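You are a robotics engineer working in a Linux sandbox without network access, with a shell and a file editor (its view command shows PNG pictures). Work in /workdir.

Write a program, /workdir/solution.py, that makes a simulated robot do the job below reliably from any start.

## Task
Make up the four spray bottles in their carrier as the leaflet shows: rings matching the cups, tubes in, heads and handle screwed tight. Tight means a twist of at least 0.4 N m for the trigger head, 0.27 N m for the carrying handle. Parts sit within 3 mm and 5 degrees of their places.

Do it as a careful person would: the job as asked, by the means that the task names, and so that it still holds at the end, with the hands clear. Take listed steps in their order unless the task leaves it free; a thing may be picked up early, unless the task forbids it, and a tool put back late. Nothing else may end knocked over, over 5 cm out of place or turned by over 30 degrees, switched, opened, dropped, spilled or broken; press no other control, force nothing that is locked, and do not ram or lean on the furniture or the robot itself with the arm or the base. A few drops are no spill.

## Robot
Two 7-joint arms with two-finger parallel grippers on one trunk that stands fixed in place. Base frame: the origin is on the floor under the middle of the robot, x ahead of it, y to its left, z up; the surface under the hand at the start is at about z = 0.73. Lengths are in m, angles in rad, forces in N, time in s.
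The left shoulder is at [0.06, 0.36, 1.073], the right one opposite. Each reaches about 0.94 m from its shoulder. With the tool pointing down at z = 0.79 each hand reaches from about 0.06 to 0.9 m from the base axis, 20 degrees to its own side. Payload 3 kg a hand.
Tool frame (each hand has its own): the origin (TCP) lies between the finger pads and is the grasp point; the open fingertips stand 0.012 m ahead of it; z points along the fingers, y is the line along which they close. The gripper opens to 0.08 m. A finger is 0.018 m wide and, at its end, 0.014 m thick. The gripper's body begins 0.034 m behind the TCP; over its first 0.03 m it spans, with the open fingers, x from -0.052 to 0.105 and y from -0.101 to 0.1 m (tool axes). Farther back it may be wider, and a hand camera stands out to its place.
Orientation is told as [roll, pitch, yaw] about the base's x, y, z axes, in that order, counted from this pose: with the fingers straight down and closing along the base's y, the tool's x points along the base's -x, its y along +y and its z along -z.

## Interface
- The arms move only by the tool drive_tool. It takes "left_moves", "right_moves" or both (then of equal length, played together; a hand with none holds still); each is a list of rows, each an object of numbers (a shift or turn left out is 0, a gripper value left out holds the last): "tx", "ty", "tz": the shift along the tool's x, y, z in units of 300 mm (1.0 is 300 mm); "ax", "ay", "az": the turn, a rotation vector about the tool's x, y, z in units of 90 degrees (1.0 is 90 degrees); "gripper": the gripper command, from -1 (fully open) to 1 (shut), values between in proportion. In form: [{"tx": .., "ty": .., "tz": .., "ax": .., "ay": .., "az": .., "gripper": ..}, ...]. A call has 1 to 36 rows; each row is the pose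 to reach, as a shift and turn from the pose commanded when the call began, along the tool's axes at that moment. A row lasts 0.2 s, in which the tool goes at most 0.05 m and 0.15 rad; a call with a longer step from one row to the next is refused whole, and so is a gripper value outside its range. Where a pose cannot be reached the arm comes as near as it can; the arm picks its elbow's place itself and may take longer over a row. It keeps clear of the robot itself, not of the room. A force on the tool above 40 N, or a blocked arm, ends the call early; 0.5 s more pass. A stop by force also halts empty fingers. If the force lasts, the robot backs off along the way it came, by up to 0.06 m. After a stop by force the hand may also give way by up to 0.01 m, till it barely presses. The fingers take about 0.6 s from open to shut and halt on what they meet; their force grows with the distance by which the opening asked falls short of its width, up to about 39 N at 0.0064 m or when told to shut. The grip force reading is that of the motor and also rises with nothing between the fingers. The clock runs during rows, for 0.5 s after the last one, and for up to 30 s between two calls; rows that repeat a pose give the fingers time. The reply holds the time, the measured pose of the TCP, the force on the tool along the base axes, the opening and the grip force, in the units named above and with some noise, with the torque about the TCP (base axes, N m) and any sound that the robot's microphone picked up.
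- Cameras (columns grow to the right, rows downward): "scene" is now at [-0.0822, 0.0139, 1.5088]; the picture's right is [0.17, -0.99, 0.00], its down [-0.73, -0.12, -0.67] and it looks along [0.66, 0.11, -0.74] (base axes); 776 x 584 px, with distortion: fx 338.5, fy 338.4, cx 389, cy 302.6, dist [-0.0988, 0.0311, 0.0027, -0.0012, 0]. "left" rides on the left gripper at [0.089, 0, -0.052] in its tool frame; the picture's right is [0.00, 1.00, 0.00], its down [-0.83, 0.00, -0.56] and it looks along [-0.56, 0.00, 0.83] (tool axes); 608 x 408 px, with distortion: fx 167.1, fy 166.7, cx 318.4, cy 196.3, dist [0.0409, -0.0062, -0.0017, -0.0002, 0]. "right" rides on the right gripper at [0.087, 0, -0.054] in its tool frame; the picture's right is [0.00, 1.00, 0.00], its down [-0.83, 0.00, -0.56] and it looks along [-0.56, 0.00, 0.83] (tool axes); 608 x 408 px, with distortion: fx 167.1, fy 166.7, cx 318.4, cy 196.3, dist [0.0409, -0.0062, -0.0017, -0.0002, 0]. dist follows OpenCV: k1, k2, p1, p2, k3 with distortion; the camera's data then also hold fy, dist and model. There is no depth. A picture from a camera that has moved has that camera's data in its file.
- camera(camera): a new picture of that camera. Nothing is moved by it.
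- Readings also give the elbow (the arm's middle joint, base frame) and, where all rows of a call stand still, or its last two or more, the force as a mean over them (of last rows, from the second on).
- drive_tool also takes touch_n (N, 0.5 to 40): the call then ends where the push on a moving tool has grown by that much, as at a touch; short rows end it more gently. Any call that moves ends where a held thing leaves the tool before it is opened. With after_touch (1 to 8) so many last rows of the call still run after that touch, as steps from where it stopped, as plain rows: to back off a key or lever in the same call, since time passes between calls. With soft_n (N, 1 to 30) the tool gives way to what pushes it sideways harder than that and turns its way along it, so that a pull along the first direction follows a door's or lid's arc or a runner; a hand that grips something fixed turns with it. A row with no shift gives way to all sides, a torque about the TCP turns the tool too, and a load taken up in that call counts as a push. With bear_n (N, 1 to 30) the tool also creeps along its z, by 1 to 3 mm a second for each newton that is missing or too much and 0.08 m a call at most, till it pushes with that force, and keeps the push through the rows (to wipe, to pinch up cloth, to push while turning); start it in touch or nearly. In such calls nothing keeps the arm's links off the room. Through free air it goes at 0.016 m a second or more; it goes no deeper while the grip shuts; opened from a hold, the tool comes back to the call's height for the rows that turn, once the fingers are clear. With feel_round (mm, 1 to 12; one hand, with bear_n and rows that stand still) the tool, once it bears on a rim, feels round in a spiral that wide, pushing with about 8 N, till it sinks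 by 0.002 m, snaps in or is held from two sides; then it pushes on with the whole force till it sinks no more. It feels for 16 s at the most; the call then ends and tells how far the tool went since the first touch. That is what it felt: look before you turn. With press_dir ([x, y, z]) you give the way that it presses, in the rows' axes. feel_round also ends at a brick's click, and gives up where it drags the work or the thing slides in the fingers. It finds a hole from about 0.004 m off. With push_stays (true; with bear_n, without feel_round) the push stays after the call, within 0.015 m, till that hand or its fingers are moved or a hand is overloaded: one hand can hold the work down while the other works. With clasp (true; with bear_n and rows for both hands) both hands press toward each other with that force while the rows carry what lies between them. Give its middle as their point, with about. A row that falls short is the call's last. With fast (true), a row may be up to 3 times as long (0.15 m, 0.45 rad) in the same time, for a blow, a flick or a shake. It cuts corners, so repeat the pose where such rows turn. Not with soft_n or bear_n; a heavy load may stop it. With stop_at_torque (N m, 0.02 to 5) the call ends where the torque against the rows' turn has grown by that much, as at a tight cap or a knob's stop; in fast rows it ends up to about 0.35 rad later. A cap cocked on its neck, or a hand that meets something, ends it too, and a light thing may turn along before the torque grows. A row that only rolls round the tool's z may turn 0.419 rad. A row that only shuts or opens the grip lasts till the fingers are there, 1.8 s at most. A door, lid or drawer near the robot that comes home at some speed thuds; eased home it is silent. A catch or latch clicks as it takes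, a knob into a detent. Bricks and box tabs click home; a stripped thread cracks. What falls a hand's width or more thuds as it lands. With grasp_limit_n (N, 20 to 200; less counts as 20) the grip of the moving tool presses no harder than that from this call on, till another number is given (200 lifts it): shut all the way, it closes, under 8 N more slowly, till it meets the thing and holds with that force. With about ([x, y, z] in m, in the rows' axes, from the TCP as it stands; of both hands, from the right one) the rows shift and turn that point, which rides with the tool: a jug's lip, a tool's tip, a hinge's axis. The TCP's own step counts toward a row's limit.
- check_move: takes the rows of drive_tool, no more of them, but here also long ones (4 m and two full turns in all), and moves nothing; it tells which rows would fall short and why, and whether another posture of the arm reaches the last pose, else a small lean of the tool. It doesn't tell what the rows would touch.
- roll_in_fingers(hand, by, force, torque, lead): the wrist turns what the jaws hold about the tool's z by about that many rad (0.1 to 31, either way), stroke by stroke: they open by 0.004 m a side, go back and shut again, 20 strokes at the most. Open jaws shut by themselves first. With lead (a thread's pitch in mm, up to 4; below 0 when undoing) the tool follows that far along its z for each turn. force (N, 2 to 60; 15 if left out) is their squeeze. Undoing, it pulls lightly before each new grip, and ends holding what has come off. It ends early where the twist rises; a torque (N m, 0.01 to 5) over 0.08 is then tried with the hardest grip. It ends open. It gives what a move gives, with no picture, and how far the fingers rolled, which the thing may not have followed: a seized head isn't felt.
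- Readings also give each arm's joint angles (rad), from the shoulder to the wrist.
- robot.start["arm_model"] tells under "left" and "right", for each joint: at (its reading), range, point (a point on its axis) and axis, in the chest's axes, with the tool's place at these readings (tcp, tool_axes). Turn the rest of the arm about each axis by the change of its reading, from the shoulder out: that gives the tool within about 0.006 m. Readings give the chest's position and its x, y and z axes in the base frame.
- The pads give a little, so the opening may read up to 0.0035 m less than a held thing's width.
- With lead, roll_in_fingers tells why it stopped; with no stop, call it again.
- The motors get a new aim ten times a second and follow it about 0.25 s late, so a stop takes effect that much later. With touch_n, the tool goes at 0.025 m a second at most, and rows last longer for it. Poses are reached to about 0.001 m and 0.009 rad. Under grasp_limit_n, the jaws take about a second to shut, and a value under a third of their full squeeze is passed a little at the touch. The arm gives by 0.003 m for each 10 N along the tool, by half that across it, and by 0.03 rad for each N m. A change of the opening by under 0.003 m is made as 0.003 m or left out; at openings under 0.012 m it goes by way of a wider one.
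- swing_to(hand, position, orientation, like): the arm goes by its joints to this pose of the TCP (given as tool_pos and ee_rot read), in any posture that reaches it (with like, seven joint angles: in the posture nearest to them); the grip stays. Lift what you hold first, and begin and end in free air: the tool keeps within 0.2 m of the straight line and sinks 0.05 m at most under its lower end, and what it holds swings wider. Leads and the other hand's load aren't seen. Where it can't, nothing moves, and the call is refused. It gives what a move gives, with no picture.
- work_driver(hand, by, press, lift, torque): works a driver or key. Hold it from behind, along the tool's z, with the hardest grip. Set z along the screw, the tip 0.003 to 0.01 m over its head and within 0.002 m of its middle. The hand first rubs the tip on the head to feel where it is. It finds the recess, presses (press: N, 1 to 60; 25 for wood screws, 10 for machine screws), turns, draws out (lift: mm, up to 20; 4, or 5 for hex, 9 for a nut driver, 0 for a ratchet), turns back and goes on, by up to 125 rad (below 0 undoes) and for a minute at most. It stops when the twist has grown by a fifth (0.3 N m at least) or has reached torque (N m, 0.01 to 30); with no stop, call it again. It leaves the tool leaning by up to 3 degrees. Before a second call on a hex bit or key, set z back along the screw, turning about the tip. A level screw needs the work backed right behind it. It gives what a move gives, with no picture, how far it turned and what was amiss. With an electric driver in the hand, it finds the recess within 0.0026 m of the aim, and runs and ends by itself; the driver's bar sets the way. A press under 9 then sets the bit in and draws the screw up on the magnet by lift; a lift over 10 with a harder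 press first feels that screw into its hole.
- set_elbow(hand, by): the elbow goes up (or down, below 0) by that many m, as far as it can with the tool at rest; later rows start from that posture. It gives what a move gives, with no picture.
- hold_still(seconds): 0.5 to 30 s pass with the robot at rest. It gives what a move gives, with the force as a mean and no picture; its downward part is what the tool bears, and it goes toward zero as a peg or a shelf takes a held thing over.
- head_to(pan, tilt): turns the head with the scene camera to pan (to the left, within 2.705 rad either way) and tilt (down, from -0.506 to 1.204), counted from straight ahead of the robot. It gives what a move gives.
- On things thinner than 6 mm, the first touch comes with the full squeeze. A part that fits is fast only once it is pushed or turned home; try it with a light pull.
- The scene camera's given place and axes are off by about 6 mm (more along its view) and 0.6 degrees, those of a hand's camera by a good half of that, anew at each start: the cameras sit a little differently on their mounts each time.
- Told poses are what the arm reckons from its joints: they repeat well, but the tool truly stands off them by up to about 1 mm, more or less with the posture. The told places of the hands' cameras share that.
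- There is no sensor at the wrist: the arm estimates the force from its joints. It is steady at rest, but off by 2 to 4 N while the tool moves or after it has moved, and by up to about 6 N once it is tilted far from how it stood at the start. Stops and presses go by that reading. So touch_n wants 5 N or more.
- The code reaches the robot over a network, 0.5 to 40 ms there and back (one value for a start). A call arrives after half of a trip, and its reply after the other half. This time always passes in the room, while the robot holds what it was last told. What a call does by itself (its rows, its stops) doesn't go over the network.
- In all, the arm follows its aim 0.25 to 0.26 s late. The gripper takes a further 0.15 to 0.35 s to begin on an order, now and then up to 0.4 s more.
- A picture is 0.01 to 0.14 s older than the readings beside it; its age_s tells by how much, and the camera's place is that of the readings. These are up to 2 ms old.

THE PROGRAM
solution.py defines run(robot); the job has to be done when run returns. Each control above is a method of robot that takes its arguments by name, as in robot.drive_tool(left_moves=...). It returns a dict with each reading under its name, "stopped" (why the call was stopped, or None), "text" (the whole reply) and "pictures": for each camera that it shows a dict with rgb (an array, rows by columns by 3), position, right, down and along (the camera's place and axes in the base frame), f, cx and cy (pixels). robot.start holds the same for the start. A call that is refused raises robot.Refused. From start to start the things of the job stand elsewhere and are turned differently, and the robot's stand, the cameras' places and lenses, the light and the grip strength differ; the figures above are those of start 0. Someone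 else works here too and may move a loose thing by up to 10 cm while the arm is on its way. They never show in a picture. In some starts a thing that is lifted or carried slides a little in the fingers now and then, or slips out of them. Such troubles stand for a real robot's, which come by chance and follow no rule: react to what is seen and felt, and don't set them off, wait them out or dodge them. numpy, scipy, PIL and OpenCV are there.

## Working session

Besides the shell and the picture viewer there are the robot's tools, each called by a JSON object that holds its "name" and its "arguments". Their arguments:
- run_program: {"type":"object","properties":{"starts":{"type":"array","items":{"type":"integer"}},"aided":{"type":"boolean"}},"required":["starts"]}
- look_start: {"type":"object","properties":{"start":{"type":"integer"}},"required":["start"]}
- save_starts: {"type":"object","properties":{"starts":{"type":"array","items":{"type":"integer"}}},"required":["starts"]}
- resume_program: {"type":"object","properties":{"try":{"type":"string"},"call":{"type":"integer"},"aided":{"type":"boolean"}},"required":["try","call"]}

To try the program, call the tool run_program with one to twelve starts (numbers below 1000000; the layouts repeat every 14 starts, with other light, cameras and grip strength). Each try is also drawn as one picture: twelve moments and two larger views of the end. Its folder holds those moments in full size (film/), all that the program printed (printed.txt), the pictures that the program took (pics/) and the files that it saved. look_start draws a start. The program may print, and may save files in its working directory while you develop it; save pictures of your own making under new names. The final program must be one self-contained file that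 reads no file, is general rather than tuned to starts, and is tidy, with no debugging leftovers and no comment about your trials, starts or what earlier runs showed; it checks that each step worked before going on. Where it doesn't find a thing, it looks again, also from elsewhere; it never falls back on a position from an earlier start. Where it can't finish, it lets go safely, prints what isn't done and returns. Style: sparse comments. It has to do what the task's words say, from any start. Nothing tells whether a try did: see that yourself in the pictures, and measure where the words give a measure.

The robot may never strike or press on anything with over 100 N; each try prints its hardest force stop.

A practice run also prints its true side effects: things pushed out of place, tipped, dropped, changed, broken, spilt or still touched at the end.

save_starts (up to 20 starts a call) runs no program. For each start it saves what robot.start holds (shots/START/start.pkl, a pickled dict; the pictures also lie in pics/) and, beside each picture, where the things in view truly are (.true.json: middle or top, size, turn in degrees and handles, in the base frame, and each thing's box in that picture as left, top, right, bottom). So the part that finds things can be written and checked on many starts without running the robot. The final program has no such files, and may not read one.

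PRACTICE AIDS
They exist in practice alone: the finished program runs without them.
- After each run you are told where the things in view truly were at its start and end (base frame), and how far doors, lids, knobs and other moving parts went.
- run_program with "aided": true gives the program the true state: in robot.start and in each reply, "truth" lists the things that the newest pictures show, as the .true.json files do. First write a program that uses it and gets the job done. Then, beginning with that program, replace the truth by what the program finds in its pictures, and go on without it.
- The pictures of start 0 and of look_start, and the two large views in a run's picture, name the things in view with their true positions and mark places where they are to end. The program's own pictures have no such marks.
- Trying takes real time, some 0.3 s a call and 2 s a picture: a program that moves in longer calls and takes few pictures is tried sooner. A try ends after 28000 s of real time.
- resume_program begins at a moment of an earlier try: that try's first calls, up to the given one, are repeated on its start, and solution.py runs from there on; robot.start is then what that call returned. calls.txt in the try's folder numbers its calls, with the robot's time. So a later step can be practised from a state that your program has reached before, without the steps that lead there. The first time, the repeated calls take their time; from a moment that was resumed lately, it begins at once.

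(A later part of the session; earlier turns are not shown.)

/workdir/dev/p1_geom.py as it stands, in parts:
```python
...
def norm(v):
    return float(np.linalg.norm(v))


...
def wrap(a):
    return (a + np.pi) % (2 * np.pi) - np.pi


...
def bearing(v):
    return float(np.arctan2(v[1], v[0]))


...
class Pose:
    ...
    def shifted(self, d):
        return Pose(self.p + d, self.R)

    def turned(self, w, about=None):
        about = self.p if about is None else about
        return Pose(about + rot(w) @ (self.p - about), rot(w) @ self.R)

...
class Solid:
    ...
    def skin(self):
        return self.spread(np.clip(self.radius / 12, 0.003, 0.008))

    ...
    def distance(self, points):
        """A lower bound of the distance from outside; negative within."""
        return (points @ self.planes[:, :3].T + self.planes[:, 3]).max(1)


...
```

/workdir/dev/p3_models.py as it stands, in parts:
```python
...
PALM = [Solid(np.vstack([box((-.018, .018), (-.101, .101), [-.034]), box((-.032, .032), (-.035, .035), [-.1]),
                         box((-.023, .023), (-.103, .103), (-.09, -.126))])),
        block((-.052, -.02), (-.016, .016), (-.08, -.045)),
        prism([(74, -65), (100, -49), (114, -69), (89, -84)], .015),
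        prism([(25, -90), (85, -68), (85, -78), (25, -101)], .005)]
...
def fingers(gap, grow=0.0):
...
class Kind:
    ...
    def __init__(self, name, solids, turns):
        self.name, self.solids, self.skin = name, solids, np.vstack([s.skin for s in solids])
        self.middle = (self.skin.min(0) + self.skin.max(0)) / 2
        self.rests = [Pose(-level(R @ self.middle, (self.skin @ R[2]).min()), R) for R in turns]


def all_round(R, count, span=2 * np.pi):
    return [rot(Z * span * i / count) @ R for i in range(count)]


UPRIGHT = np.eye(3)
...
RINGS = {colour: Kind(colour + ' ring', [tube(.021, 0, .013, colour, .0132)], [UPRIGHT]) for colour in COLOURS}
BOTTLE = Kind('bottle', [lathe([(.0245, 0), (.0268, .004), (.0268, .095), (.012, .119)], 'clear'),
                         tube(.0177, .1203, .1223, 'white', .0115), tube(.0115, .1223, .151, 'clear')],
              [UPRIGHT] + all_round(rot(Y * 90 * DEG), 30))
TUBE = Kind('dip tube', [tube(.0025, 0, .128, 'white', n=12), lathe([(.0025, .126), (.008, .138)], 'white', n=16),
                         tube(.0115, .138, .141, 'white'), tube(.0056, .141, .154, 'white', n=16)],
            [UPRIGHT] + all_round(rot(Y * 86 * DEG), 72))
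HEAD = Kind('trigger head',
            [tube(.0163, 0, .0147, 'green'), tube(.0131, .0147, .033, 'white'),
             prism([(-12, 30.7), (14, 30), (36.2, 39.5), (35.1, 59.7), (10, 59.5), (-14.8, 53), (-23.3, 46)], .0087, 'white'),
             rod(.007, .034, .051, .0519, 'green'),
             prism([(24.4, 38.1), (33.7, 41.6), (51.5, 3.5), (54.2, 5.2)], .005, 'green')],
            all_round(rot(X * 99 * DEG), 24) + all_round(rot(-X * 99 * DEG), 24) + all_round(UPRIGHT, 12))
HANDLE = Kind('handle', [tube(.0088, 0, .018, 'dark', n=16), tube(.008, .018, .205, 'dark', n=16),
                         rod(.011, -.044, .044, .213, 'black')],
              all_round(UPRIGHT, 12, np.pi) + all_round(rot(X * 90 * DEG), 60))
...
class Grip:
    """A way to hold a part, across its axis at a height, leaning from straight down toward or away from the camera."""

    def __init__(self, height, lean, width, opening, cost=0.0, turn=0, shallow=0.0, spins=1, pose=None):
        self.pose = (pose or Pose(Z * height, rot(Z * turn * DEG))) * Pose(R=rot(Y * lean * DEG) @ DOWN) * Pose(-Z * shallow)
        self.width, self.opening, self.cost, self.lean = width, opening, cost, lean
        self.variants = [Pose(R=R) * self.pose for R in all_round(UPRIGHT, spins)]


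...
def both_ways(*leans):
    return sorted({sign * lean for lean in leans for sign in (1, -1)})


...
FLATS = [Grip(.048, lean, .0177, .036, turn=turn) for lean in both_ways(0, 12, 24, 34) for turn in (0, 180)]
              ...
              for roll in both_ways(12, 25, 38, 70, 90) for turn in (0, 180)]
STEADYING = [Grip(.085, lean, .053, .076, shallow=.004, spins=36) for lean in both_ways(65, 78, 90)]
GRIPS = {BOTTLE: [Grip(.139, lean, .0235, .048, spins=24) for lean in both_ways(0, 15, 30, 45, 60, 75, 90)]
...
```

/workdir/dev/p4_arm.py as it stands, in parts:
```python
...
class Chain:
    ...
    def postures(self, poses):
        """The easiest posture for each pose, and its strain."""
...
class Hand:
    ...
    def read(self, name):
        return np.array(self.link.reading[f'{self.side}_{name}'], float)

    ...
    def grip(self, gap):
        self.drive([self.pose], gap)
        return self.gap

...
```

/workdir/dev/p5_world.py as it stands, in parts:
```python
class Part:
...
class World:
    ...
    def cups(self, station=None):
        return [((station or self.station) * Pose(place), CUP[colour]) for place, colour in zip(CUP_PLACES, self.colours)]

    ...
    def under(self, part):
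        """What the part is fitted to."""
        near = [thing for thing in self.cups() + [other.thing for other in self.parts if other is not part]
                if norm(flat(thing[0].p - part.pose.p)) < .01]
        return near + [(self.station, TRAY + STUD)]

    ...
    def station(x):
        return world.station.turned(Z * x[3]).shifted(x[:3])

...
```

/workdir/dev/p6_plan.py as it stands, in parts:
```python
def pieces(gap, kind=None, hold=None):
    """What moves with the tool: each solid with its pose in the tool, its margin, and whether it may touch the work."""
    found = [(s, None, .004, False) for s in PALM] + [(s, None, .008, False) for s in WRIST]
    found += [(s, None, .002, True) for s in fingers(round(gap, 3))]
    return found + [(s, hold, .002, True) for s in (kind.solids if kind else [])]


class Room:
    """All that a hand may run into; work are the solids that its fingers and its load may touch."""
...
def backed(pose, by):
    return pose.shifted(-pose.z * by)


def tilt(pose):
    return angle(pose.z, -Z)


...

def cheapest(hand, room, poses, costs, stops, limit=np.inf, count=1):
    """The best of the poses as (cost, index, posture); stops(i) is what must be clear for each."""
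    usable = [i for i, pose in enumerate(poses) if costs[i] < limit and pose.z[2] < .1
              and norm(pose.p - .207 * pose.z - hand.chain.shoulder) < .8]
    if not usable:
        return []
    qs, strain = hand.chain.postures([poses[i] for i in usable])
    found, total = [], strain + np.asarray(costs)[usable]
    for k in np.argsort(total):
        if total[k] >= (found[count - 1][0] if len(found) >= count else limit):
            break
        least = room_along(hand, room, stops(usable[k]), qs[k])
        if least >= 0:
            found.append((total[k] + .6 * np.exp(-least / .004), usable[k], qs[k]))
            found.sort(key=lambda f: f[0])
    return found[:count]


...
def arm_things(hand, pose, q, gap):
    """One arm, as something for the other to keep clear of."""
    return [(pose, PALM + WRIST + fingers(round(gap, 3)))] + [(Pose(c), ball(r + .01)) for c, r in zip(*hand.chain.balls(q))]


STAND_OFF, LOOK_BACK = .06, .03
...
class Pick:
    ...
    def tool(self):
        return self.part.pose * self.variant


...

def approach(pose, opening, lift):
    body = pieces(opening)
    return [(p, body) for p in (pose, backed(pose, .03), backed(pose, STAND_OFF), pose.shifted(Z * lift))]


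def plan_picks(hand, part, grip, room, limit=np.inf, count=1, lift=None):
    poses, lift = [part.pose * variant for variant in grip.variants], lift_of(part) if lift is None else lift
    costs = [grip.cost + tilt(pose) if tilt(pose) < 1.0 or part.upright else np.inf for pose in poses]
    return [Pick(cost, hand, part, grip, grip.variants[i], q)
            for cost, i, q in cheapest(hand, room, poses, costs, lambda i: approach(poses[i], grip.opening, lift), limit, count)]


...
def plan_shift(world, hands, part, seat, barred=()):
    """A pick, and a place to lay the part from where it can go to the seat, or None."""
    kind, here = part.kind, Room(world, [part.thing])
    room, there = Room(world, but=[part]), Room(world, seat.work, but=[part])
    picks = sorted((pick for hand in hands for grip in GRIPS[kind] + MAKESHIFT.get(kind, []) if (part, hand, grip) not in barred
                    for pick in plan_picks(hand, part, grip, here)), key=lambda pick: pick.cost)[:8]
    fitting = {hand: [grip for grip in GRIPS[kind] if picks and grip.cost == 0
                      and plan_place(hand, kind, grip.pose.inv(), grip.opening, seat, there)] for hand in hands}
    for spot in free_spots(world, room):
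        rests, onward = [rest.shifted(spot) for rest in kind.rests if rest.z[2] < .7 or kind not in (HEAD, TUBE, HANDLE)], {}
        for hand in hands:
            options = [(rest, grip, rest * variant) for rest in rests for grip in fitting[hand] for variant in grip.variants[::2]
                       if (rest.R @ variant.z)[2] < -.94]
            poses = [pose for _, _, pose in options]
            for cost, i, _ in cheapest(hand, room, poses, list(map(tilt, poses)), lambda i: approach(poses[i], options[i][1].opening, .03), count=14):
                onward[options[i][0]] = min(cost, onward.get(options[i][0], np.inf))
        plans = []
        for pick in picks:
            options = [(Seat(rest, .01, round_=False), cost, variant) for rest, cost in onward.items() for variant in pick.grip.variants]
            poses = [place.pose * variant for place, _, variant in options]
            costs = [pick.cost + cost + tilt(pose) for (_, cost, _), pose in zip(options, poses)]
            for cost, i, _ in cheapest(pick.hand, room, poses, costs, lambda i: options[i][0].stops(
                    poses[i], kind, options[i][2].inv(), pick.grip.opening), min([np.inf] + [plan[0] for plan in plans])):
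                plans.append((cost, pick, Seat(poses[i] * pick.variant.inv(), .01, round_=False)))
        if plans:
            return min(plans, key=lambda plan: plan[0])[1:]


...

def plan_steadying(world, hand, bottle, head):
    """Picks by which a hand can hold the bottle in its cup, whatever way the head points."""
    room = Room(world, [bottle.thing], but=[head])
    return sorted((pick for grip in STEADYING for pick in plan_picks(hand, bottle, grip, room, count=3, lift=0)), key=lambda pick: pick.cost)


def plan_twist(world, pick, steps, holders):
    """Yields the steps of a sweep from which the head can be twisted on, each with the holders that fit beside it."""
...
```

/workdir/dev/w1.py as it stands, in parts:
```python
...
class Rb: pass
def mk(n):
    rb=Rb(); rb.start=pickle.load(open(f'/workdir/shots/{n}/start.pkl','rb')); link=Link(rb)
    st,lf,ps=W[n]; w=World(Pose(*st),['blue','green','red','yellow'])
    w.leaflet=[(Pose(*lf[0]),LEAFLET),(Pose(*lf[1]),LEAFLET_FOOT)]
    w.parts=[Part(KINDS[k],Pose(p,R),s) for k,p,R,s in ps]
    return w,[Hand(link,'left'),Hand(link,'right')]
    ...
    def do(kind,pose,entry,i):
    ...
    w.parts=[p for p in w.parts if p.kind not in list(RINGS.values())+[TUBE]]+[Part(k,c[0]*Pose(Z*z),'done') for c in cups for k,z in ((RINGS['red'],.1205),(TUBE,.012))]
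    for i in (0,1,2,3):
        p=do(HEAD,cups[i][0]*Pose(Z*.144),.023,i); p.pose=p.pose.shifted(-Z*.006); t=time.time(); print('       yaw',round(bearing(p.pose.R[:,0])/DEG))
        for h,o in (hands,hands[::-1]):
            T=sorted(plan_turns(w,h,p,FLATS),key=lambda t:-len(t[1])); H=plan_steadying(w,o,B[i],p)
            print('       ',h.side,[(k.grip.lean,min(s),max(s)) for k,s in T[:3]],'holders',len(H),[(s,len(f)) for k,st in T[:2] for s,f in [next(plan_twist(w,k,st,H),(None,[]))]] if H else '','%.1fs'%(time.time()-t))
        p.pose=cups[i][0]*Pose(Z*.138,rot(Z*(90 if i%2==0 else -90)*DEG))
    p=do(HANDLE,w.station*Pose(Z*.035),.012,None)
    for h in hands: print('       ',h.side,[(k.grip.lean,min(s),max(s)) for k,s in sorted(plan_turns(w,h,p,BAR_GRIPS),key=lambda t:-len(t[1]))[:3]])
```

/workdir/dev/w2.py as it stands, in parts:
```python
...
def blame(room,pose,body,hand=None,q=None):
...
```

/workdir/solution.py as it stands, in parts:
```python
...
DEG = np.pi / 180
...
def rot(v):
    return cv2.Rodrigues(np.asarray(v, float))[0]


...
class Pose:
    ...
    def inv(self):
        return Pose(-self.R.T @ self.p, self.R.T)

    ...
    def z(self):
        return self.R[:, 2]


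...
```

```bash
cd /workdir/dev; cat > w3.py <<'E'
from w2 import *
for n,i,hi in ((3,0,0),(13,0,0),(13,1,1),(8,1,1)):
    w,hands=mk(n); cups=w.cups(); B=[Part(BOTTLE,c[0]) for c in cups]; h=hands[hi]
    w.parts=w.parts[:1]+B+[Part(k,c[0]*Pose(Z*z),'done') for c in cups for k,z in ((RINGS['red'],.1205),(TUBE,.012))]
    room=Room(w,[B[i].thing]); print(n,i,B[i].pose.p)
    for g in STEADYING:
        for v in g.variants:
            pose=B[i].pose*v; b=wrap(bearing(-pose.z)-h.sign*np.pi/2)*h.sign/DEG
            if -25<b<25:
                q,c=h.chain.postures([pose])
                print('  ',g.lean,round(b),round(norm(pose.p-.207*pose.z-h.chain.shoulder),3),round(c[0],1),q[0].round(1),blame(room,pose,pieces(g.opening),h,q[0] if np.isfinite(c[0]) else None))
E
python3 w3.py | sed 's/np.float64//g' | cut -c1-230 | awk 'NR<32 || (NR>62 && NR<95)'
```

```text
3 0 [0.7933 0.008  0.747 ]
   -90 -20 0.855 inf [ 0.2  1.7  0.   0.8  1.5  1.7 -1.9] [(2, (-0.027), 'ground/wall')]
   -90 -10 0.82 inf [ 0.2  1.5  0.   0.8  1.6  1.6 -2.1] [(2, (-0.027), 'ground/wall')]
   -90 0 0.785 0.9 [ 0.2  1.4  0.   0.9  1.7  1.4 -2.2] [(2, (-0.027), 'ground/wall')]
   -90 10 0.752 0.5 [ 0.2  1.2  0.   1.1  1.9  1.3 -2.4] [(0, (-0.0092), [-0.047, 0.079, 0.101]), (2, (-0.027), 'ground/wall')]
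   -90 20 0.721 0.4 [ 0.3  1.1  0.   1.3  2.1  1.2 -2.5] [(0, (-0.022), [-0.043, 0.077, 0.091]), (2, (-0.027), 'ground/wall')]
   -78 -20 0.843 inf [ 0.2  1.6  0.   0.8  1.3  1.7 -1.9] [(2, (-0.0093), 'ground/wall')]
   -78 -10 0.808 inf [ 0.2  1.4  0.   0.8  1.4  1.4 -2.1] [(2, (-0.0093), 'ground/wall')]
   -78 0 0.774 0.6 [ 0.2  1.2  0.   1.   1.5  1.3 -2.2] [(2, (-0.0093), 'ground/wall')]
   -78 10 0.741 0.4 [ 0.3  1.1  0.   1.2  1.7  1.1 -2.3] [(0, (-0.0103), [-0.047, 0.079, 0.101]), (2, (-0.0093), 'ground/wall')]
   -78 20 0.71 0.4 [ 0.3  1.1  0.   1.3  1.9  1.  -2.4] [(0, (-0.0225), [-0.042, 0.077, 0.101]), (2, (-0.0093), 'ground/wall')]
   -65 -20 0.832 inf [ 0.2  1.6  0.   0.8  1.1  1.6 -1.9] []
   -65 -10 0.799 inf [ 0.2  1.3  0.   0.8  1.2  1.3 -2. ] []
   -65 0 0.767 0.5 [ 0.3  1.2  0.   1.   1.3  1.1 -2.1] []
   -65 10 0.735 0.3 [ 0.3  1.1  0.   1.2  1.5  0.9 -2.2] [(0, (-0.0094), [-0.047, 0.079, 0.101])]
   -65 20 0.707 0.3 [ 0.3  1.   0.   1.3  1.7  0.8 -2.2] [(0, (-0.0202), [-0.044, 0.072, 0.11])]
   65 -20 0.832 inf [0.2 1.6 0.  0.8 1.1 1.6 1.2] []
   65 -10 0.799 inf [0.2 1.3 0.  0.8 1.2 1.3 1.1] []
   65 0 0.767 0.5 [0.3 1.2 0.  1.  1.3 1.1 1.1] []
   65 10 0.735 0.3 [0.3 1.1 0.  1.2 1.5 0.9 1. ] [(0, (-0.0094), [-0.047, 0.079, 0.101])]
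   65 20 0.707 0.3 [0.3 1.  0.  1.3 1.7 0.8 0.9] [(0, (-0.0202), [-0.044, 0.072, 0.11])]
   78 -20 0.843 inf [0.2 1.6 0.  0.8 1.3 1.7 1.2] []
   78 -10 0.808 inf [0.2 1.4 0.  0.8 1.4 1.4 1.1] []
   78 0 0.774 0.6 [0.2 1.2 0.  1.  1.5 1.3 0.9] []
   78 10 0.741 0.3 [0.3 1.1 0.  1.2 1.7 1.1 0.8] [(0, (-0.0103), [-0.047, 0.079, 0.101])]
   78 20 0.71 0.4 [0.3 1.1 0.  1.3 1.9 1.  0.7] [(0, (-0.0225), [-0.042, 0.077, 0.101])]
   90 -20 0.855 inf [0.2 1.7 0.  0.8 1.5 1.7 1.2] []
   90 -10 0.82 inf [0.2 1.5 0.  0.8 1.6 1.6 1.1] []
   90 0 0.785 0.9 [0.2 1.4 0.  0.9 1.7 1.4 0.9] []
   90 10 0.752 0.4 [0.2 1.2 0.  1.1 1.9 1.3 0.8] [(0, (-0.0092), [-0.047, 0.079, 0.101])]
   90 20 0.721 0.4 [0.3 1.1 0.  1.3 2.1 1.2 0.6] [(0, (-0.022), [-0.043, 0.077, 0.091])]
13 1 [ 0.7929 -0.0473  0.747 ]
   -90 20 0.713 0.4 [ 0.2  1.1  0.   1.4  2.   1.2 -2.5] [(0, (-0.0217), [-0.042, -0.077, 0.094]), (2, (-0.027), 'ground/wall'), (5, (-0.0075), [0.076, -0.231, 0.06])]
   -90 10 0.745 0.4 [ 0.2  1.2  0.   1.2  1.8  1.3 -2.4] [(0, (-0.0092), [-0.047, -0.079, 0.101]), (2, (-0.027), 'ground/wall'), (4, (0.0), [0.076, -0.17, 0.06]), (5, (-0.0075), [0.076, -0.221, 0.06])]
   -90 0 0.779 0.7 [ 0.2  1.3  0.   1.   1.7  1.5 -2.3] [(0, (-0.001), [0.104, -0.17, 0.06]), (2, (-0.027), 'ground/wall'), (4, (-0.0147), [0.076, -0.303, 0.06]), (5, (-0.0075), [0.076, -0.216, 0.06])]
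   -90 -10 0.814 inf [ 0.1  1.5  0.   0.8  1.5  1.6 -2.1] [(0, (-0.0003), [0.076, -0.17, 0.06]), (2, (-0.027), 'ground/wall'), (4, (-0.023), [0.076, -0.19, 0.06]), (5, (-0.0075), [0.076, -0.18, 0.06])]
   -90 -20 0.848 inf [ 0.1  1.7  0.   0.8  1.5  1.8 -2. ] [(0, (-0.0007), [0.076, -0.17, 0.06]), (2, (-0.027), 'ground/wall'), (4, (-0.023), [0.1, -0.18, 0.06]), (5, (-0.0075), [0.1, -0.18, 0.06])]
   -78 20 0.701 0.4 [ 0.2  1.   0.   1.4  1.9  1.  -2.4] [(0, (-0.0225), [-0.042, -0.077, 0.101]), (2, (-0.0093), 'ground/wall')]
   -78 10 0.733 0.3 [ 0.2  1.1  0.   1.3  1.7  1.2 -2.3] [(0, (-0.0103), [-0.047, -0.079, 0.101]), (2, (-0.0093), 'ground/wall')]
   -78 0 0.767 0.5 [ 0.2  1.2  0.   1.   1.5  1.3 -2.2] [(2, (-0.0093), 'ground/wall')]
   -78 -10 0.801 inf [ 0.1  1.4  0.   0.8  1.4  1.5 -2.1] [(2, (-0.0093), 'ground/wall')]
   -78 -20 0.836 inf [ 0.1  1.6  0.   0.8  1.3  1.7 -2. ] [(2, (-0.0093), 'ground/wall')]
   -65 20 0.698 0.3 [ 0.3  1.   0.   1.4  1.7  0.8 -2.3] [(0, (-0.0206), [-0.044, -0.072, 0.11])]
   -65 10 0.727 0.3 [ 0.2  1.   0.   1.3  1.5  1.  -2.2] [(0, (-0.0094), [-0.047, -0.079, 0.101])]
   -65 0 0.759 0.4 [ 0.2  1.1  0.   1.1  1.3  1.2 -2.1] []
   -65 -10 0.791 0.8 [ 0.2  1.3  0.   0.8  1.1  1.3 -2.1] [(2, (-0.0012), [0.076, -0.17, 0.044])]
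   -65 -20 0.824 inf [ 0.2  1.5  0.   0.8  1.1  1.6 -2. ] [(2, (-0.0009), [0.076, -0.17, 0.035])]
   65 20 0.698 0.3 [0.3 1.  0.  1.4 1.7 0.8 0.9] [(0, (-0.0206), [-0.044, -0.072, 0.11])]
   65 10 0.727 0.3 [0.2 1.  0.  1.3 1.5 1.  0.9] [(0, (-0.0094), [-0.047, -0.079, 0.101])]
   65 0 0.759 0.4 [0.2 1.1 0.  1.1 1.3 1.2 1. ] []
   65 -10 0.791 0.8 [0.2 1.3 0.  0.8 1.1 1.3 1.1] []
   65 -20 0.824 inf [0.2 1.5 0.  0.8 1.1 1.6 1.2] []
   78 20 0.701 0.3 [0.2 1.  0.  1.4 1.9 1.  0.7] [(0, (-0.0225), [-0.042, -0.077, 0.101])]
   78 10 0.733 0.3 [0.2 1.1 0.  1.3 1.7 1.2 0.8] [(0, (-0.0103), [-0.047, -0.079, 0.101])]
   78 0 0.767 0.5 [0.2 1.2 0.  1.  1.5 1.3 0.9] []
   78 -10 0.801 inf [0.1 1.4 0.  0.8 1.4 1.5 1. ] []
   78 -20 0.836 inf [0.1 1.6 0.  0.8 1.3 1.7 1.2] []
   90 20 0.713 0.4 [0.2 1.1 0.  1.4 2.  1.2 0.6] [(0, (-0.0217), [-0.042, -0.077, 0.094])]
   90 10 0.745 0.3 [0.2 1.2 0.  1.2 1.8 1.3 0.7] [(0, (-0.0092), [-0.047, -0.079, 0.101]), (4, (0.0), [0.076, -0.17, 0.06])]
   90 0 0.779 0.7 [0.2 1.3 0.  1.  1.7 1.5 0.9] [(0, (-0.001), [0.104, -0.17, 0.06]), (4, (-0.0147), [0.076, -0.288, 0.06])]
   90 -10 0.814 inf [0.1 1.5 0.  0.8 1.5 1.6 1. ] [(0, (-0.0003), [0.076, -0.17, 0.06]), (4, (-0.023), [0.076, -0.19, 0.06]), (5, (-0.0075), [0.076, -0.206, 0.06])]
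   90 -20 0.848 inf [0.1 1.7 0.  0.8 1.5 1.8 1.2] [(0, (-0.0007), [0.076, -0.17, 0.06]), (4, (-0.023), [0.1, -0.18, 0.06]), (5, (-0.0075), [0.076, -0.216, 0.06])]
8 1 [ 0.5424 -0.0481  0.747 ]
```

```bash
cd /workdir/dev; python3 - <<'E'
s=open('p3_models.py').read()
s=s.replace("STEADYING = [Grip(.085, lean, .053, .076, shallow=.004, spins=36) for lean in both_ways(65, 78, 90)]",
"STEADYING = [Grip(height, lean, .053, .074, shallow=.004, spins=72) for height, lean in ((.085, -65), (.082, -55), (.085, 80), (.07, 80), (.075, 90))]")
open('p3_models.py','w').write(s)
s=open('p6_plan.py').read()
s=s.replace("""    room = Room(world, [bottle.thing], but=[head])
""","""    bottle.pose = Pose(bottle.pose.p, world.station.R)
    room = Room(world, [bottle.thing], but=[head])
""")
open('p6_plan.py','w').write(s)
s=open('w1.py').read()
s=s.replace("for i in (0,1,2,3):\n        p=do(HEAD","for i in (0,1):\n        p=do(HEAD")
s=s.replace("for h,o in (hands,hands[::-1]):","for h,o in [(hands,hands[::-1])[1-i]]:")
s=s.replace("[(s,len(f)) for k,st in T[:2] for s,f in [next(plan_twist(w,k,st,H),(None,[]))]]","[(k.grip.lean,round(bearing(-k.tool.z)/DEG),round(k.cost,1)) for k in H],'\\n          ',[sorted((s,len(f)) for s,f in plan_twist(w,k,st,H)) for k,st in T[:2]]")
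s=s[:s.index("    p=do(HANDLE")]
open('w5.py','w').write(s)
E
(python3 w5.py 0,3,5 > /tmp/a.txt 2>&1 &  python3 w5.py 8,13 > /tmp/b.txt 2>&1; wait); cat /tmp/a.txt /tmp/b.txt | sed 's/np.float64//g'
```

```text
== layout 0 [0.6393 0.0546 0.741 ]
   shift bottle [0.87 0.32 0.76] left 0.053 -90 to [0.49 0.25 0.77] [-0.7 -0.7  0. ] 5.0s
   trigger head 0 left [ 0.42 -0.2   0.75] lean -70 w 0.0306 0 cost 0.78 0.98 2.7s
       yaw 150
        right [(0, -22, 9), (0, -4, 27)] holders 4 [(-65, 60, (1.7)), (-65, 65, (1.7)), (-65, 70, (1.8)), (80, 65, (2.3))] 
           [[(-19, 1), (-18, 1), (-17, 1), (-16, 1), (-15, 1), (-14, 1), (-13, 1), (-1, 1), (0, 1), (1, 1), (2, 1), (3, 1), (4, 1), (5, 1), (6, 1), (7, 1), (8, 1), (9, 1)], [(-1, 1), (0, 1), (1, 1), (2, 1), (3, 1), (4, 1), (5, 1), (6, 1), (7, 1), (8, 1), (9, 1), (10, 3), (11, 4), (12, 4), (13, 4), (14, 4), (15, 4), (16, 1), (17, 1), (18, 1), (19, 1), (20, 1), (21, 1), (22, 1), (23, 1)]] 6.5s
   trigger head 1 right [ 0.54 -0.27  0.76] lean 85 w 0.0306 0 cost 0.65 1.21 3.1s
       yaw 15
        left [(0, -25, 7), (0, -7, 25)] holders 2 [(-65, -90, (1.8)), (80, -90, (2.1))] 
           [[(-22, 1), (4, 1), (5, 1), (6, 1), (7, 1)], [(3, 1), (4, 1), (5, 2), (6, 2), (7, 2), (8, 2), (9, 2), (10, 2), (11, 2), (12, 2), (13, 1), (14, 1)]] 5.2s
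== layout 3 [ 0.7407 -0.0444  0.741 ]
   trigger head 0 left [ 0.55 -0.09  0.76] lean -55 w 0.0306 0 cost 1.47 0.92 4.5s
       yaw 180
        right [(-24, -4, 9), (-12, -2, 7), (24, -4, 4)] holders 0 [] 
            1.4s
   trigger head 1 right [ 0.54 -0.43  0.76] lean 85 w 0.0306 0 cost 0.87 1.25 2.2s
       yaw 0
        left [(34, -4, 1)] holders 2 [(-65, -90, (1.8)), (80, -90, (2.2))] 
           [[(-1, 1)]] 1.0s
== layout 5 [0.6897 0.0061 0.741 ]
   trigger head 0 left [ 0.46 -0.26  0.75] lean 70 w 0.0306 0.25 cost 0.86 1.00 3.9s
       yaw 165
        right [(-24, -3, 13), (-12, -3, 12), (12, -3, 6)] holders 1 [(-65, 70, (2.0))] 
           [[(6, 1), (7, 1), (8, 1), (9, 1), (10, 1), (11, 1), (12, 1), (13, 1)], [(6, 1), (7, 1), (8, 1), (9, 1), (10, 1), (11, 1), (12, 1)]] 3.1s
   trigger head 1 right [ 0.6  -0.28  0.75] lean 85 w 0.0306 0 cost 0.72 1.24 3.1s
       yaw 0
        left [(-12, -11, 5), (-24, -7, 5), (12, -5, 5)] holders 2 [(-65, -90, (1.8)), (80, -90, (2.1))] 
           [[(-1, 1)], [(-1, 1)]] 2.7s
== layout 8 [0.4898 0.0043 0.741 ]
   trigger head 0 left [ 0.43 -0.27  0.76] lean -85 w 0.0306 0 cost 0.63 1.18 2.8s
       yaw 135
        right [(0, -21, 11), (0, -3, 29)] holders 10 [(-65, 35, (1.7)), (-65, 40, (1.7)), (-65, 45, (1.7)), (80, 55, (1.8)), (80, 60, (1.8)), (80, 65, (1.8)), (80, 55, (1.9)), (80, 60, (1.9)), (80, 65, (1.9)), (90, 60, (2.1))] 
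           [[(-18, 4), (-17, 5), (-16, 5), (-15, 4), (-14, 5), (-13, 5), (-12, 3), (-11, 1), (-10, 1), (-9, 1), (-8, 1), (-7, 1), (-6, 1), (-5, 1), (-4, 1), (-3, 1), (-2, 1), (-1, 1), (0, 3), (1, 5), (2, 5), (3, 4), (4, 5), (5, 5), (6, 4), (7, 6), (8, 7), (9, 7), (10, 6), (11, 7)], [(0, 3), (1, 5), (2, 5), (3, 4), (4, 5), (5, 5), (6, 6), (7, 7), (8, 7), (9, 8), (10, 9), (11, 10), (12, 10), (13, 10), (14, 8), (15, 7), (16, 7), (17, 6), (18, 4), (19, 5), (20, 5), (21, 4), (22, 5), (23, 5), (24, 3), (25, 1), (26, 1), (27, 1), (28, 1), (29, 1)]] 17.3s
   trigger head 1 right [ 0.44 -0.18  0.76] lean 85 w 0.0306 0.25 cost 1.82 1.22 5.4s
       yaw 0
        left [(0, -24, 7), (0, -6, 25)] holders 2 [(-65, -90, (1.9)), (80, -90, (2.1))] 
           [[(-21, 1), (-18, 1), (-15, 1), (0, 1), (3, 1), (6, 1), (7, 1)], [(0, 1), (3, 1), (5, 1), (6, 1), (7, 1), (8, 2), (9, 2), (10, 2), (11, 2), (12, 2), (13, 2), (14, 1), (15, 1), (18, 1), (21, 1)]] 5.5s
== layout 13 [0.7403 0.005  0.741 ]
   trigger head 0 right [ 0.54 -0.38  0.75] lean -55 w 0.0306 0.25 cost 1.50 1.52 4.8s
       yaw -120
        right [(-24, -8, 2), (-34, -4, 1)] holders 0 [] 
            1.0s
   trigger head 1 right [0.54 0.03 0.76] lean 70 w 0.0306 0 cost 1.25 1.05 3.2s
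       yaw 0
        left [(-24, -7, 2), (34, -4, 3), (24, -4, 2)] holders 2 [(-65, -90, (1.9)), (80, -90, (2.3))] 
           [[(-1, 1)], [(-1, 1)]] 1.6s
```

```bash
cd /workdir/dev; python3 - <<'E'
s=open('p3_models.py').read()
s=s.replace("def __init__(self, height, lean, width, opening, cost=0.0, turn=0, shallow=0.0, spins=1, pose=None):","def __init__(self, height, lean, width, opening, cost=0.0, turn=0, shallow=0.0, spins=1, pose=None, stand_off=.06):")
s=s.replace("self.width, self.opening, self.cost, self.lean = width, opening, cost, lean","self.width, self.opening, self.cost, self.lean, self.stand_off = width, opening, cost, lean, stand_off")
s=s.replace("STEADYING = [Grip(height, lean, .053, .074, shallow=.004, spins=72) for height, lean in ((.085, -65), (.082, -55), (.085, 80), (.07, 80), (.075, 90))]",
"""STEADYING = [Grip(height, lean, .053, .074, cost, shallow=.005, spins=72, stand_off=stand_off) for stand_off, cost in ((.05, 0), (.02, .3))
             for height, lean in ((.085, -68), (.085, 80), (.07, 80), (.075, 90))]""")
open('p3_models.py','w').write(s)
s=open('p6_plan.py').read()
s=s[:s.index("def plan_steadying")]
s+='''TWIST = 25 * DEG


def plan_tightening(world, hands, bottle, head):
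    """Ways to tighten a head, best first: a pick that steadies the bottle, and one on the head as it then has to stand."""
    bottle.pose = Pose(bottle.pose.p, world.station.R)
    room, plans = Room(world, [bottle.thing], but=[head]), []
    stands = [Part(HEAD, Pose(head.pose.p, R)) for R in all_round(UPRIGHT, 36)]
    for hand, other in (hands, hands[::-1]):
        holders = sorted((pick for grip in STEADYING for pick in plan_picks(hand, bottle, grip, room, lift=0)), key=lambda pick: pick.cost)
        for holder in holders[:4]:
            body, back = pieces(holder.grip.opening), backed(holder.tool, holder.grip.stand_off)
            way_in = [(pose, body) for pose in (holder.tool, back, back.shifted(Z * .04), back.shifted(Z * .08))]
            swept = np.vstack([pose(solid.skin) for pose, _ in way_in for solid, _, _, _ in body])
            gaps = cKDTree(swept).query(np.array([stand.pose(HEAD.skin[::3]) for stand in stands]))[0].min(1)
            free = [stand for i, stand in enumerate(stands) if gaps[i - 3:i + 1 or None].min(initial=gaps[i]) > .004]
            beside = Room(world, world.under(head), [head], arm_things(hand, holder.tool, holder.q, .053))
            for grip in FLATS:
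                poses, laden = [stand.pose * grip.pose for stand in free], pieces(grip.opening, HEAD, grip.pose.inv())
                for cost, i, q in cheapest(other, beside, poses, [.5 * tilt(grip.pose)] * len(poses), lambda i: [
                        (poses[i].turned(-Z * TWIST, head.pose.p), laden)] + approach(poses[i], grip, 0), count=2, wary=.012):
                    plans.append((holder.cost + cost, holder, Pick(cost, other, free[i], grip, grip.pose, q)))
    return [plan[1:] for plan in sorted(plans, key=lambda plan: plan[0])]
'''
s=s.replace("def cheapest(hand, room, poses, costs, stops, limit=np.inf, count=1):","def cheapest(hand, room, poses, costs, stops, limit=np.inf, count=1, wary=.004):").replace("np.exp(-least / .004)","np.exp(-least / wary)")
s=s.replace('''def approach(pose, opening, lift):
    body = pieces(opening)
    return [(p, body) for p in (pose, backed(pose, .03), backed(pose, STAND_OFF), pose.shifted(Z * lift))]''','''def approach(pose, grip, lift):
    body = pieces(grip.opening)
    return [(p, body) for p in (pose, backed(pose, grip.stand_off / 2), backed(pose, grip.stand_off), pose.shifted(Z * lift))]''')
s=s.replace("approach(poses[i], grip.opening, lift)","approach(poses[i], grip, lift)").replace("approach(poses[i], options[i][1].opening, .03)","approach(poses[i], options[i][1], .03)")
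open('p6_plan.py','w').write(s)
s=open('w5.py').read()
s=s[:s.index("        for h,o in [(")]
s=s.replace("for i in (0,1):\n        p=do(HEAD","for i in (0,1,2,3):\n        p=do(HEAD")
s+='''        P=plan_tightening(w,hands,B[i],p); print('       plans',len(P),'%.1fs'%(time.time()-t))
        for a,b in P[:4]: print('          ',a.hand.side,a.grip.lean,a.grip.stand_off,round(bearing(-a.tool.z)/DEG),'%.1f'%a.cost,'| yaw',round(bearing(b.part.pose.R[:,0])/DEG),b.grip.lean,'%.1f'%b.cost)
        p.pose=cups[i][0]*Pose(Z*.138,rot(Z*(90 if i%2==0 else -90)*DEG))
'''
open('w5.py','w').write(s)
E
(python3 w5.py 0,3,5 > /tmp/a.txt 2>&1 &  python3 w5.py 8,13 > /tmp/b.txt 2>&1; wait); cat /tmp/a.txt /tmp/b.txt | sed 's/np.float64//g' | grep -v "shift\|trigger"
```

```text
Still running in the background as job /tmp/bash_jobs.1000/cf43ad63c3c3 (pid 3502).
```

```bash
sleep 5; cat /tmp/a.txt /tmp/b.txt | sed 's/np.float64//g' | grep -v "shift\|trigger"; ps aux | grep w5 | head
```

```text
== layout 8 [0.4898 0.0043 0.741 ]
       yaw 135
       plans 65 29.7s
           left 80 0.05 55 1.7 | yaw -100 0 0.2
           left -68 0.05 40 1.6 | yaw -110 0 0.4
           left -68 0.05 40 1.6 | yaw -100 0 0.4
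           left 80 0.05 55 1.7 | yaw -110 0 0.3
       yaw 0
       plans 70 23.3s
           right -68 0.05 -90 1.8 | yaw 110 0 0.3
           right -68 0.05 -90 1.8 | yaw 100 0 0.3
           right -68 0.05 -90 1.8 | yaw 100 12 0.4
           right -68 0.05 -90 1.8 | yaw 110 12 0.4
       yaw -90
       plans 156 68.4s
           right 90 0.05 115 1.8 | yaw -70 0 0.2
           right 90 0.05 115 1.8 | yaw -80 0 0.2
           right 90 0.05 115 1.8 | yaw 70 0 0.2
           right 90 0.05 115 1.8 | yaw 60 0 0.3
       yaw -90
       plans 146 76.0s
           right -68 0.05 -90 1.8 | yaw 100 0 0.3
           right -68 0.05 -90 1.8 | yaw 90 0 0.3
           right 80 0.05 -90 1.8 | yaw 110 0 0.3
           right 80 0.05 -90 1.8 | yaw 120 0 0.3
== layout 13 [0.7403 0.005  0.741 ]
       yaw -120
       plans 6 2.6s
           left -68 0.02 85 2.3 | yaw -120 -34 0.7
           left -68 0.02 85 2.3 | yaw -130 -34 0.7
           left -68 0.02 85 2.3 | yaw -130 -24 0.7
           left -68 0.02 85 2.3 | yaw -120 -24 0.8
       yaw 0
       plans 18 5.5s
           right -68 0.05 -90 1.8 | yaw 140 -24 0.6
           right -68 0.05 -90 1.8 | yaw 150 -24 0.6
           right -68 0.02 -90 2.1 | yaw 140 -24 0.6
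           right -68 0.05 -90 1.8 | yaw 140 -34 0.9
       yaw -90
       plans 178 71.2s
           left -68 0.05 90 1.7 | yaw -100 0 0.3
           left -68 0.05 90 1.7 | yaw -90 0 0.3
           right 90 0.05 145 1.9 | yaw -10 0 0.1
           right 80 0.05 145 1.7 | yaw -10 0 0.3
       yaw -45
       plans 180 73.7s
           left 80 0.05 -140 1.7 | yaw 60 0 0.2
           left 80 0.05 -140 1.7 | yaw 70 0 0.2
           right -68 0.05 -90 1.7 | yaw 110 0 0.3
           right -68 0.05 -90 1.7 | yaw 120 0 0.3
agent     3528  0.0  0.0   4320  2684 ?        S    19:55   0:00 grep w5
```

```bash
kill -- -$(cat /tmp/bash_jobs.1000/cf43ad63c3c3/pid); cd /workdir/dev; python3 - <<'E'
s=open('p6_plan.py').read()
s=s[:s.index("def plan_tightening")]
s+='''def plan_tightening(world, hands, bottle, head):
    """Yields ways to tighten a head: a pick that steadies the bottle, and one on the head as it then has to stand."""
    bottle.pose = Pose(bottle.pose.p, world.station.R)
    room, side = Room(world, [bottle.thing], but=[head]), np.sign(world.station.inv()(head.pose.p)[1])
    holders = [pick for hand in hands for grip in STEADYING for pick in plan_picks(hand, bottle, grip, room, lift=0)]
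    stands = [Part(HEAD, Pose(head.pose.p, R)) for R in all_round(UPRIGHT, 36)]
    skins = np.array([stand.pose(HEAD.skin[::4]) for stand in stands])
    for holder in sorted(holders, key=lambda pick: pick.cost - .4 * pick.hand.sign * (side - pick.tool.z[1])):
        other, = (hand for hand in hands if hand is not holder.hand)
        back = backed(holder.tool, holder.grip.stand_off)
        way_in = [holder.tool] + [back.shifted(Z * up) for up in np.arange(0, .13, .02)]
        gaps = np.min([solid.distance(pose.inv()(skins.reshape(-1, 3))).reshape(len(stands), -1).min(1)
                       for pose in way_in for solid in PALM + fingers(holder.grip.opening)], 0)
        free = [stand for i, stand in enumerate(stands) if gaps[np.arange(i - 3, i + 1)].min() > .005]
        beside, found = Room(world, world.under(head), [head], arm_things(holder.hand, holder.tool, holder.q, .053)), []
        for grip in sorted(FLATS, key=lambda g: abs(g.lean)):
            poses, laden = [stand.pose * grip.pose for stand in free], pieces(grip.opening, HEAD, grip.pose.inv())
            for cost, i, q in cheapest(other, beside, poses, [.5 * tilt(grip.pose)] * len(poses), lambda i: [
                    (poses[i].turned(-Z * TWIST, head.pose.p), laden)] + approach(poses[i], grip, 0),
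                    min([np.inf] + [pick.cost for pick in found]), wary=.012):
                found.append(Pick(cost, other, free[i], grip, grip.pose, q))
        if found:
            yield holder, found[-1]
'''
open('p6_plan.py','w').write(s)
s=open('w5.py').read()
s=s.replace("P=plan_tightening(w,hands,B[i],p);","import itertools; P=list(itertools.islice(plan_tightening(w,hands,B[i],p),2));")
open('w5.py','w').write(s)
E
(timeout 400 python3 -u w5.py 0,3,5 > /tmp/a.txt 2>&1 &  timeout 400 python3 -u w5.py 8,13 > /tmp/b.txt 2>&1; wait); cat /tmp/a.txt /tmp/b.txt | sed 's/np.float64//g' | grep -v "shift\|trigger\|  yaw"
```

```text
== layout 0 [0.6393 0.0546 0.741 ]
       plans 2 8.3s
           left -68 0.05 65 1.6 | yaw -140 24 0.8
           left 80 0.05 65 1.8 | yaw -140 24 0.9
       plans 2 7.2s
           right -68 0.05 -90 1.7 | yaw 100 12 0.4
           right -68 0.02 -90 2.0 | yaw 100 12 0.4
       plans 2 10.3s
           left -68 0.05 90 1.7 | yaw -100 12 0.4
           left 80 0.05 90 1.8 | yaw -100 12 0.5
       plans 2 10.7s
           right -68 0.05 -90 1.8 | yaw 110 12 0.4
           right 80 0.05 -90 1.8 | yaw 120 12 0.5
== layout 3 [ 0.7407 -0.0444  0.741 ]
       plans 1 2.5s
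           left -68 0.02 85 2.5 | yaw -120 -34 0.7
       plans 2 2.9s
           right -68 0.05 -90 1.7 | yaw 140 -34 0.8
           right -68 0.02 -90 2.0 | yaw 140 -34 0.8
       plans 2 10.5s
           left -68 0.05 90 1.7 | yaw -90 12 0.4
           left 80 0.05 90 1.8 | yaw -90 12 0.5
       plans 2 10.0s
           right -68 0.05 -90 1.7 | yaw 140 -24 0.6
           right 80 0.05 -90 1.8 | yaw 80 24 0.8
== layout 5 [0.6897 0.0061 0.741 ]
       plans 2 5.3s
           left -68 0.02 80 2.0 | yaw -110 -34 0.7
           left -68 0.05 70 2.0 | yaw -110 -34 0.7
       plans 2 4.0s
           right -68 0.05 -90 1.7 | yaw 140 -24 0.5
           right -68 0.02 -90 2.0 | yaw 140 -24 0.5
       plans 2 9.4s
           left -68 0.05 90 1.7 | yaw -90 12 0.4
           left 80 0.05 90 1.8 | yaw -100 12 0.5
       plans 2 9.4s
           right -68 0.05 -90 1.7 | yaw 110 12 0.4
           right 80 0.05 -90 1.8 | yaw 120 12 0.5
== layout 8 [0.4898 0.0043 0.741 ]
       plans 2 9.5s
           left -68 0.05 40 1.6 | yaw -90 -24 0.6
           left 80 0.05 55 1.7 | yaw -100 12 0.5
       plans 2 7.5s
           right -68 0.05 -90 1.8 | yaw 100 12 0.4
           right -68 0.02 -90 2.1 | yaw 100 12 0.4
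       plans 2 12.1s
           left -68 0.05 90 1.8 | yaw -90 12 0.4
           left 80 0.05 90 1.8 | yaw -90 12 0.5
       plans 2 12.8s
           right -68 0.05 -90 1.8 | yaw 90 12 0.4
           right 80 0.05 -90 1.8 | yaw 90 12 0.5
== layout 13 [0.7403 0.005  0.741 ]
       plans 1 2.4s
           left -68 0.02 85 2.3 | yaw -120 -34 0.7
       plans 2 2.8s
           right -68 0.05 -90 1.8 | yaw 160 24 0.9
           right -68 0.02 -90 2.1 | yaw 160 24 0.9
       plans 2 10.2s
           left -68 0.05 90 1.7 | yaw -110 -24 0.6
           left 80 0.05 90 1.8 | yaw -100 -24 0.6
       plans 2 9.3s
           right -68 0.05 -90 1.7 | yaw 80 12 0.6
           right 80 0.05 -90 1.8 | yaw 80 12 0.7bash: kill: (-3502) - No such process
```

```bash
cd /workdir
cut -c1-200 runs/007_start1/printed.txt | head -70
```

```text
gripped l [0.562  0.3497 0.8802] [0. 0. 0.] F [-1.2, 0.0, -2.3] T [-0.04, -0.08, -0.04] gap 0.0235 22.6 
 l [0.5871 0.0017 0.9455] [0. 0. 0.] F [-0.5, 0.0, -0.6] T [-0.07, 0.11, -0.03] gap 0.0235 22.4 
down l [0.5872 0.0016 0.8864] [0. 0. 0.] F [1.0, -1.3, -2.2] T [0.29, 0.15, -0.01] gap 0.0235 22.4 stopped in row 8 (left hand): the force on the tool changed by as much as was asked; the commanded po
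turn l [0.5868 0.0013 0.8865] [  0.    0.1 -28.6] F [0.8, -0.6, -1.0] T [0.29, 0.15, -0.03] gap 0.0235 22.9 
turn l [0.5876 0.0028 0.8863] [  0.1   0.1 -56.9] F [0.4, 0.2, -0.7] T [0.09, 0.06, 0.01] gap 0.0235 22.8 
turn back l [0.5871 0.0022 0.8864] [ 0.1  0.1 -0.2] F [1.7, -0.8, -2.5] T [0.09, 0.03, 0.08] gap 0.0235 22.2 
   truth clear bottle [0.586, 0.003, 0.822] -83.0 0
ring l [0.4246 0.1073 0.7546] [ 0.1 -0.4 -0.2] F [2.4, 0.7, -0.8] T [-0.15, 0.27, 0.11] gap 0.0405 22.4 
ring down l [0.5873 0.0023 0.8815] [-0.3 -0.1 -0.2] F [-0.5, -1.7, -1.0] T [0.31, 0.01, 0.11] gap 0.0403 22.7 stopped in row 6 (left hand): the force on the tool changed by as much as was asked; the c
   truth red neck ring [0.588, 0.002, 0.875] -73.0 1
   truth red neck ring [0.587, 0.002, 0.874] -72.0 0
tube r [ 0.7312 -0.1427  0.8948] [ 0.4 -0.2  0. ] F [1.3, 0.1, 0.4] T [0.0, 0.01, 0.04] gap 0.0099 23.4 
   truth dip tube [0.586, 0.002, 0.989] -64.0 1
tube down r [0.5869 0.0016 0.9448] [0.1 0.3 0. ] F [0.8, -0.3, 1.2] T [-0.1, 0.09, 0.11] gap 0.0101 23.7 
tube down r [0.5871 0.0029 0.9128] [0.1 0.2 0. ] F [0.3, -0.1, 2.6] T [-0.07, -0.03, -0.04] gap 0.0101 23.8 stopped in row 5 (right hand): the force on the tool changed by as much as was asked; the co
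   truth dip tube [0.587, 0.003, 0.836] -53.0 1
   truth dip tube [0.587, 0.003, 0.836] -52.0 0
   truth clear bottle [0.586, 0.003, 0.822] -85.0 0
```

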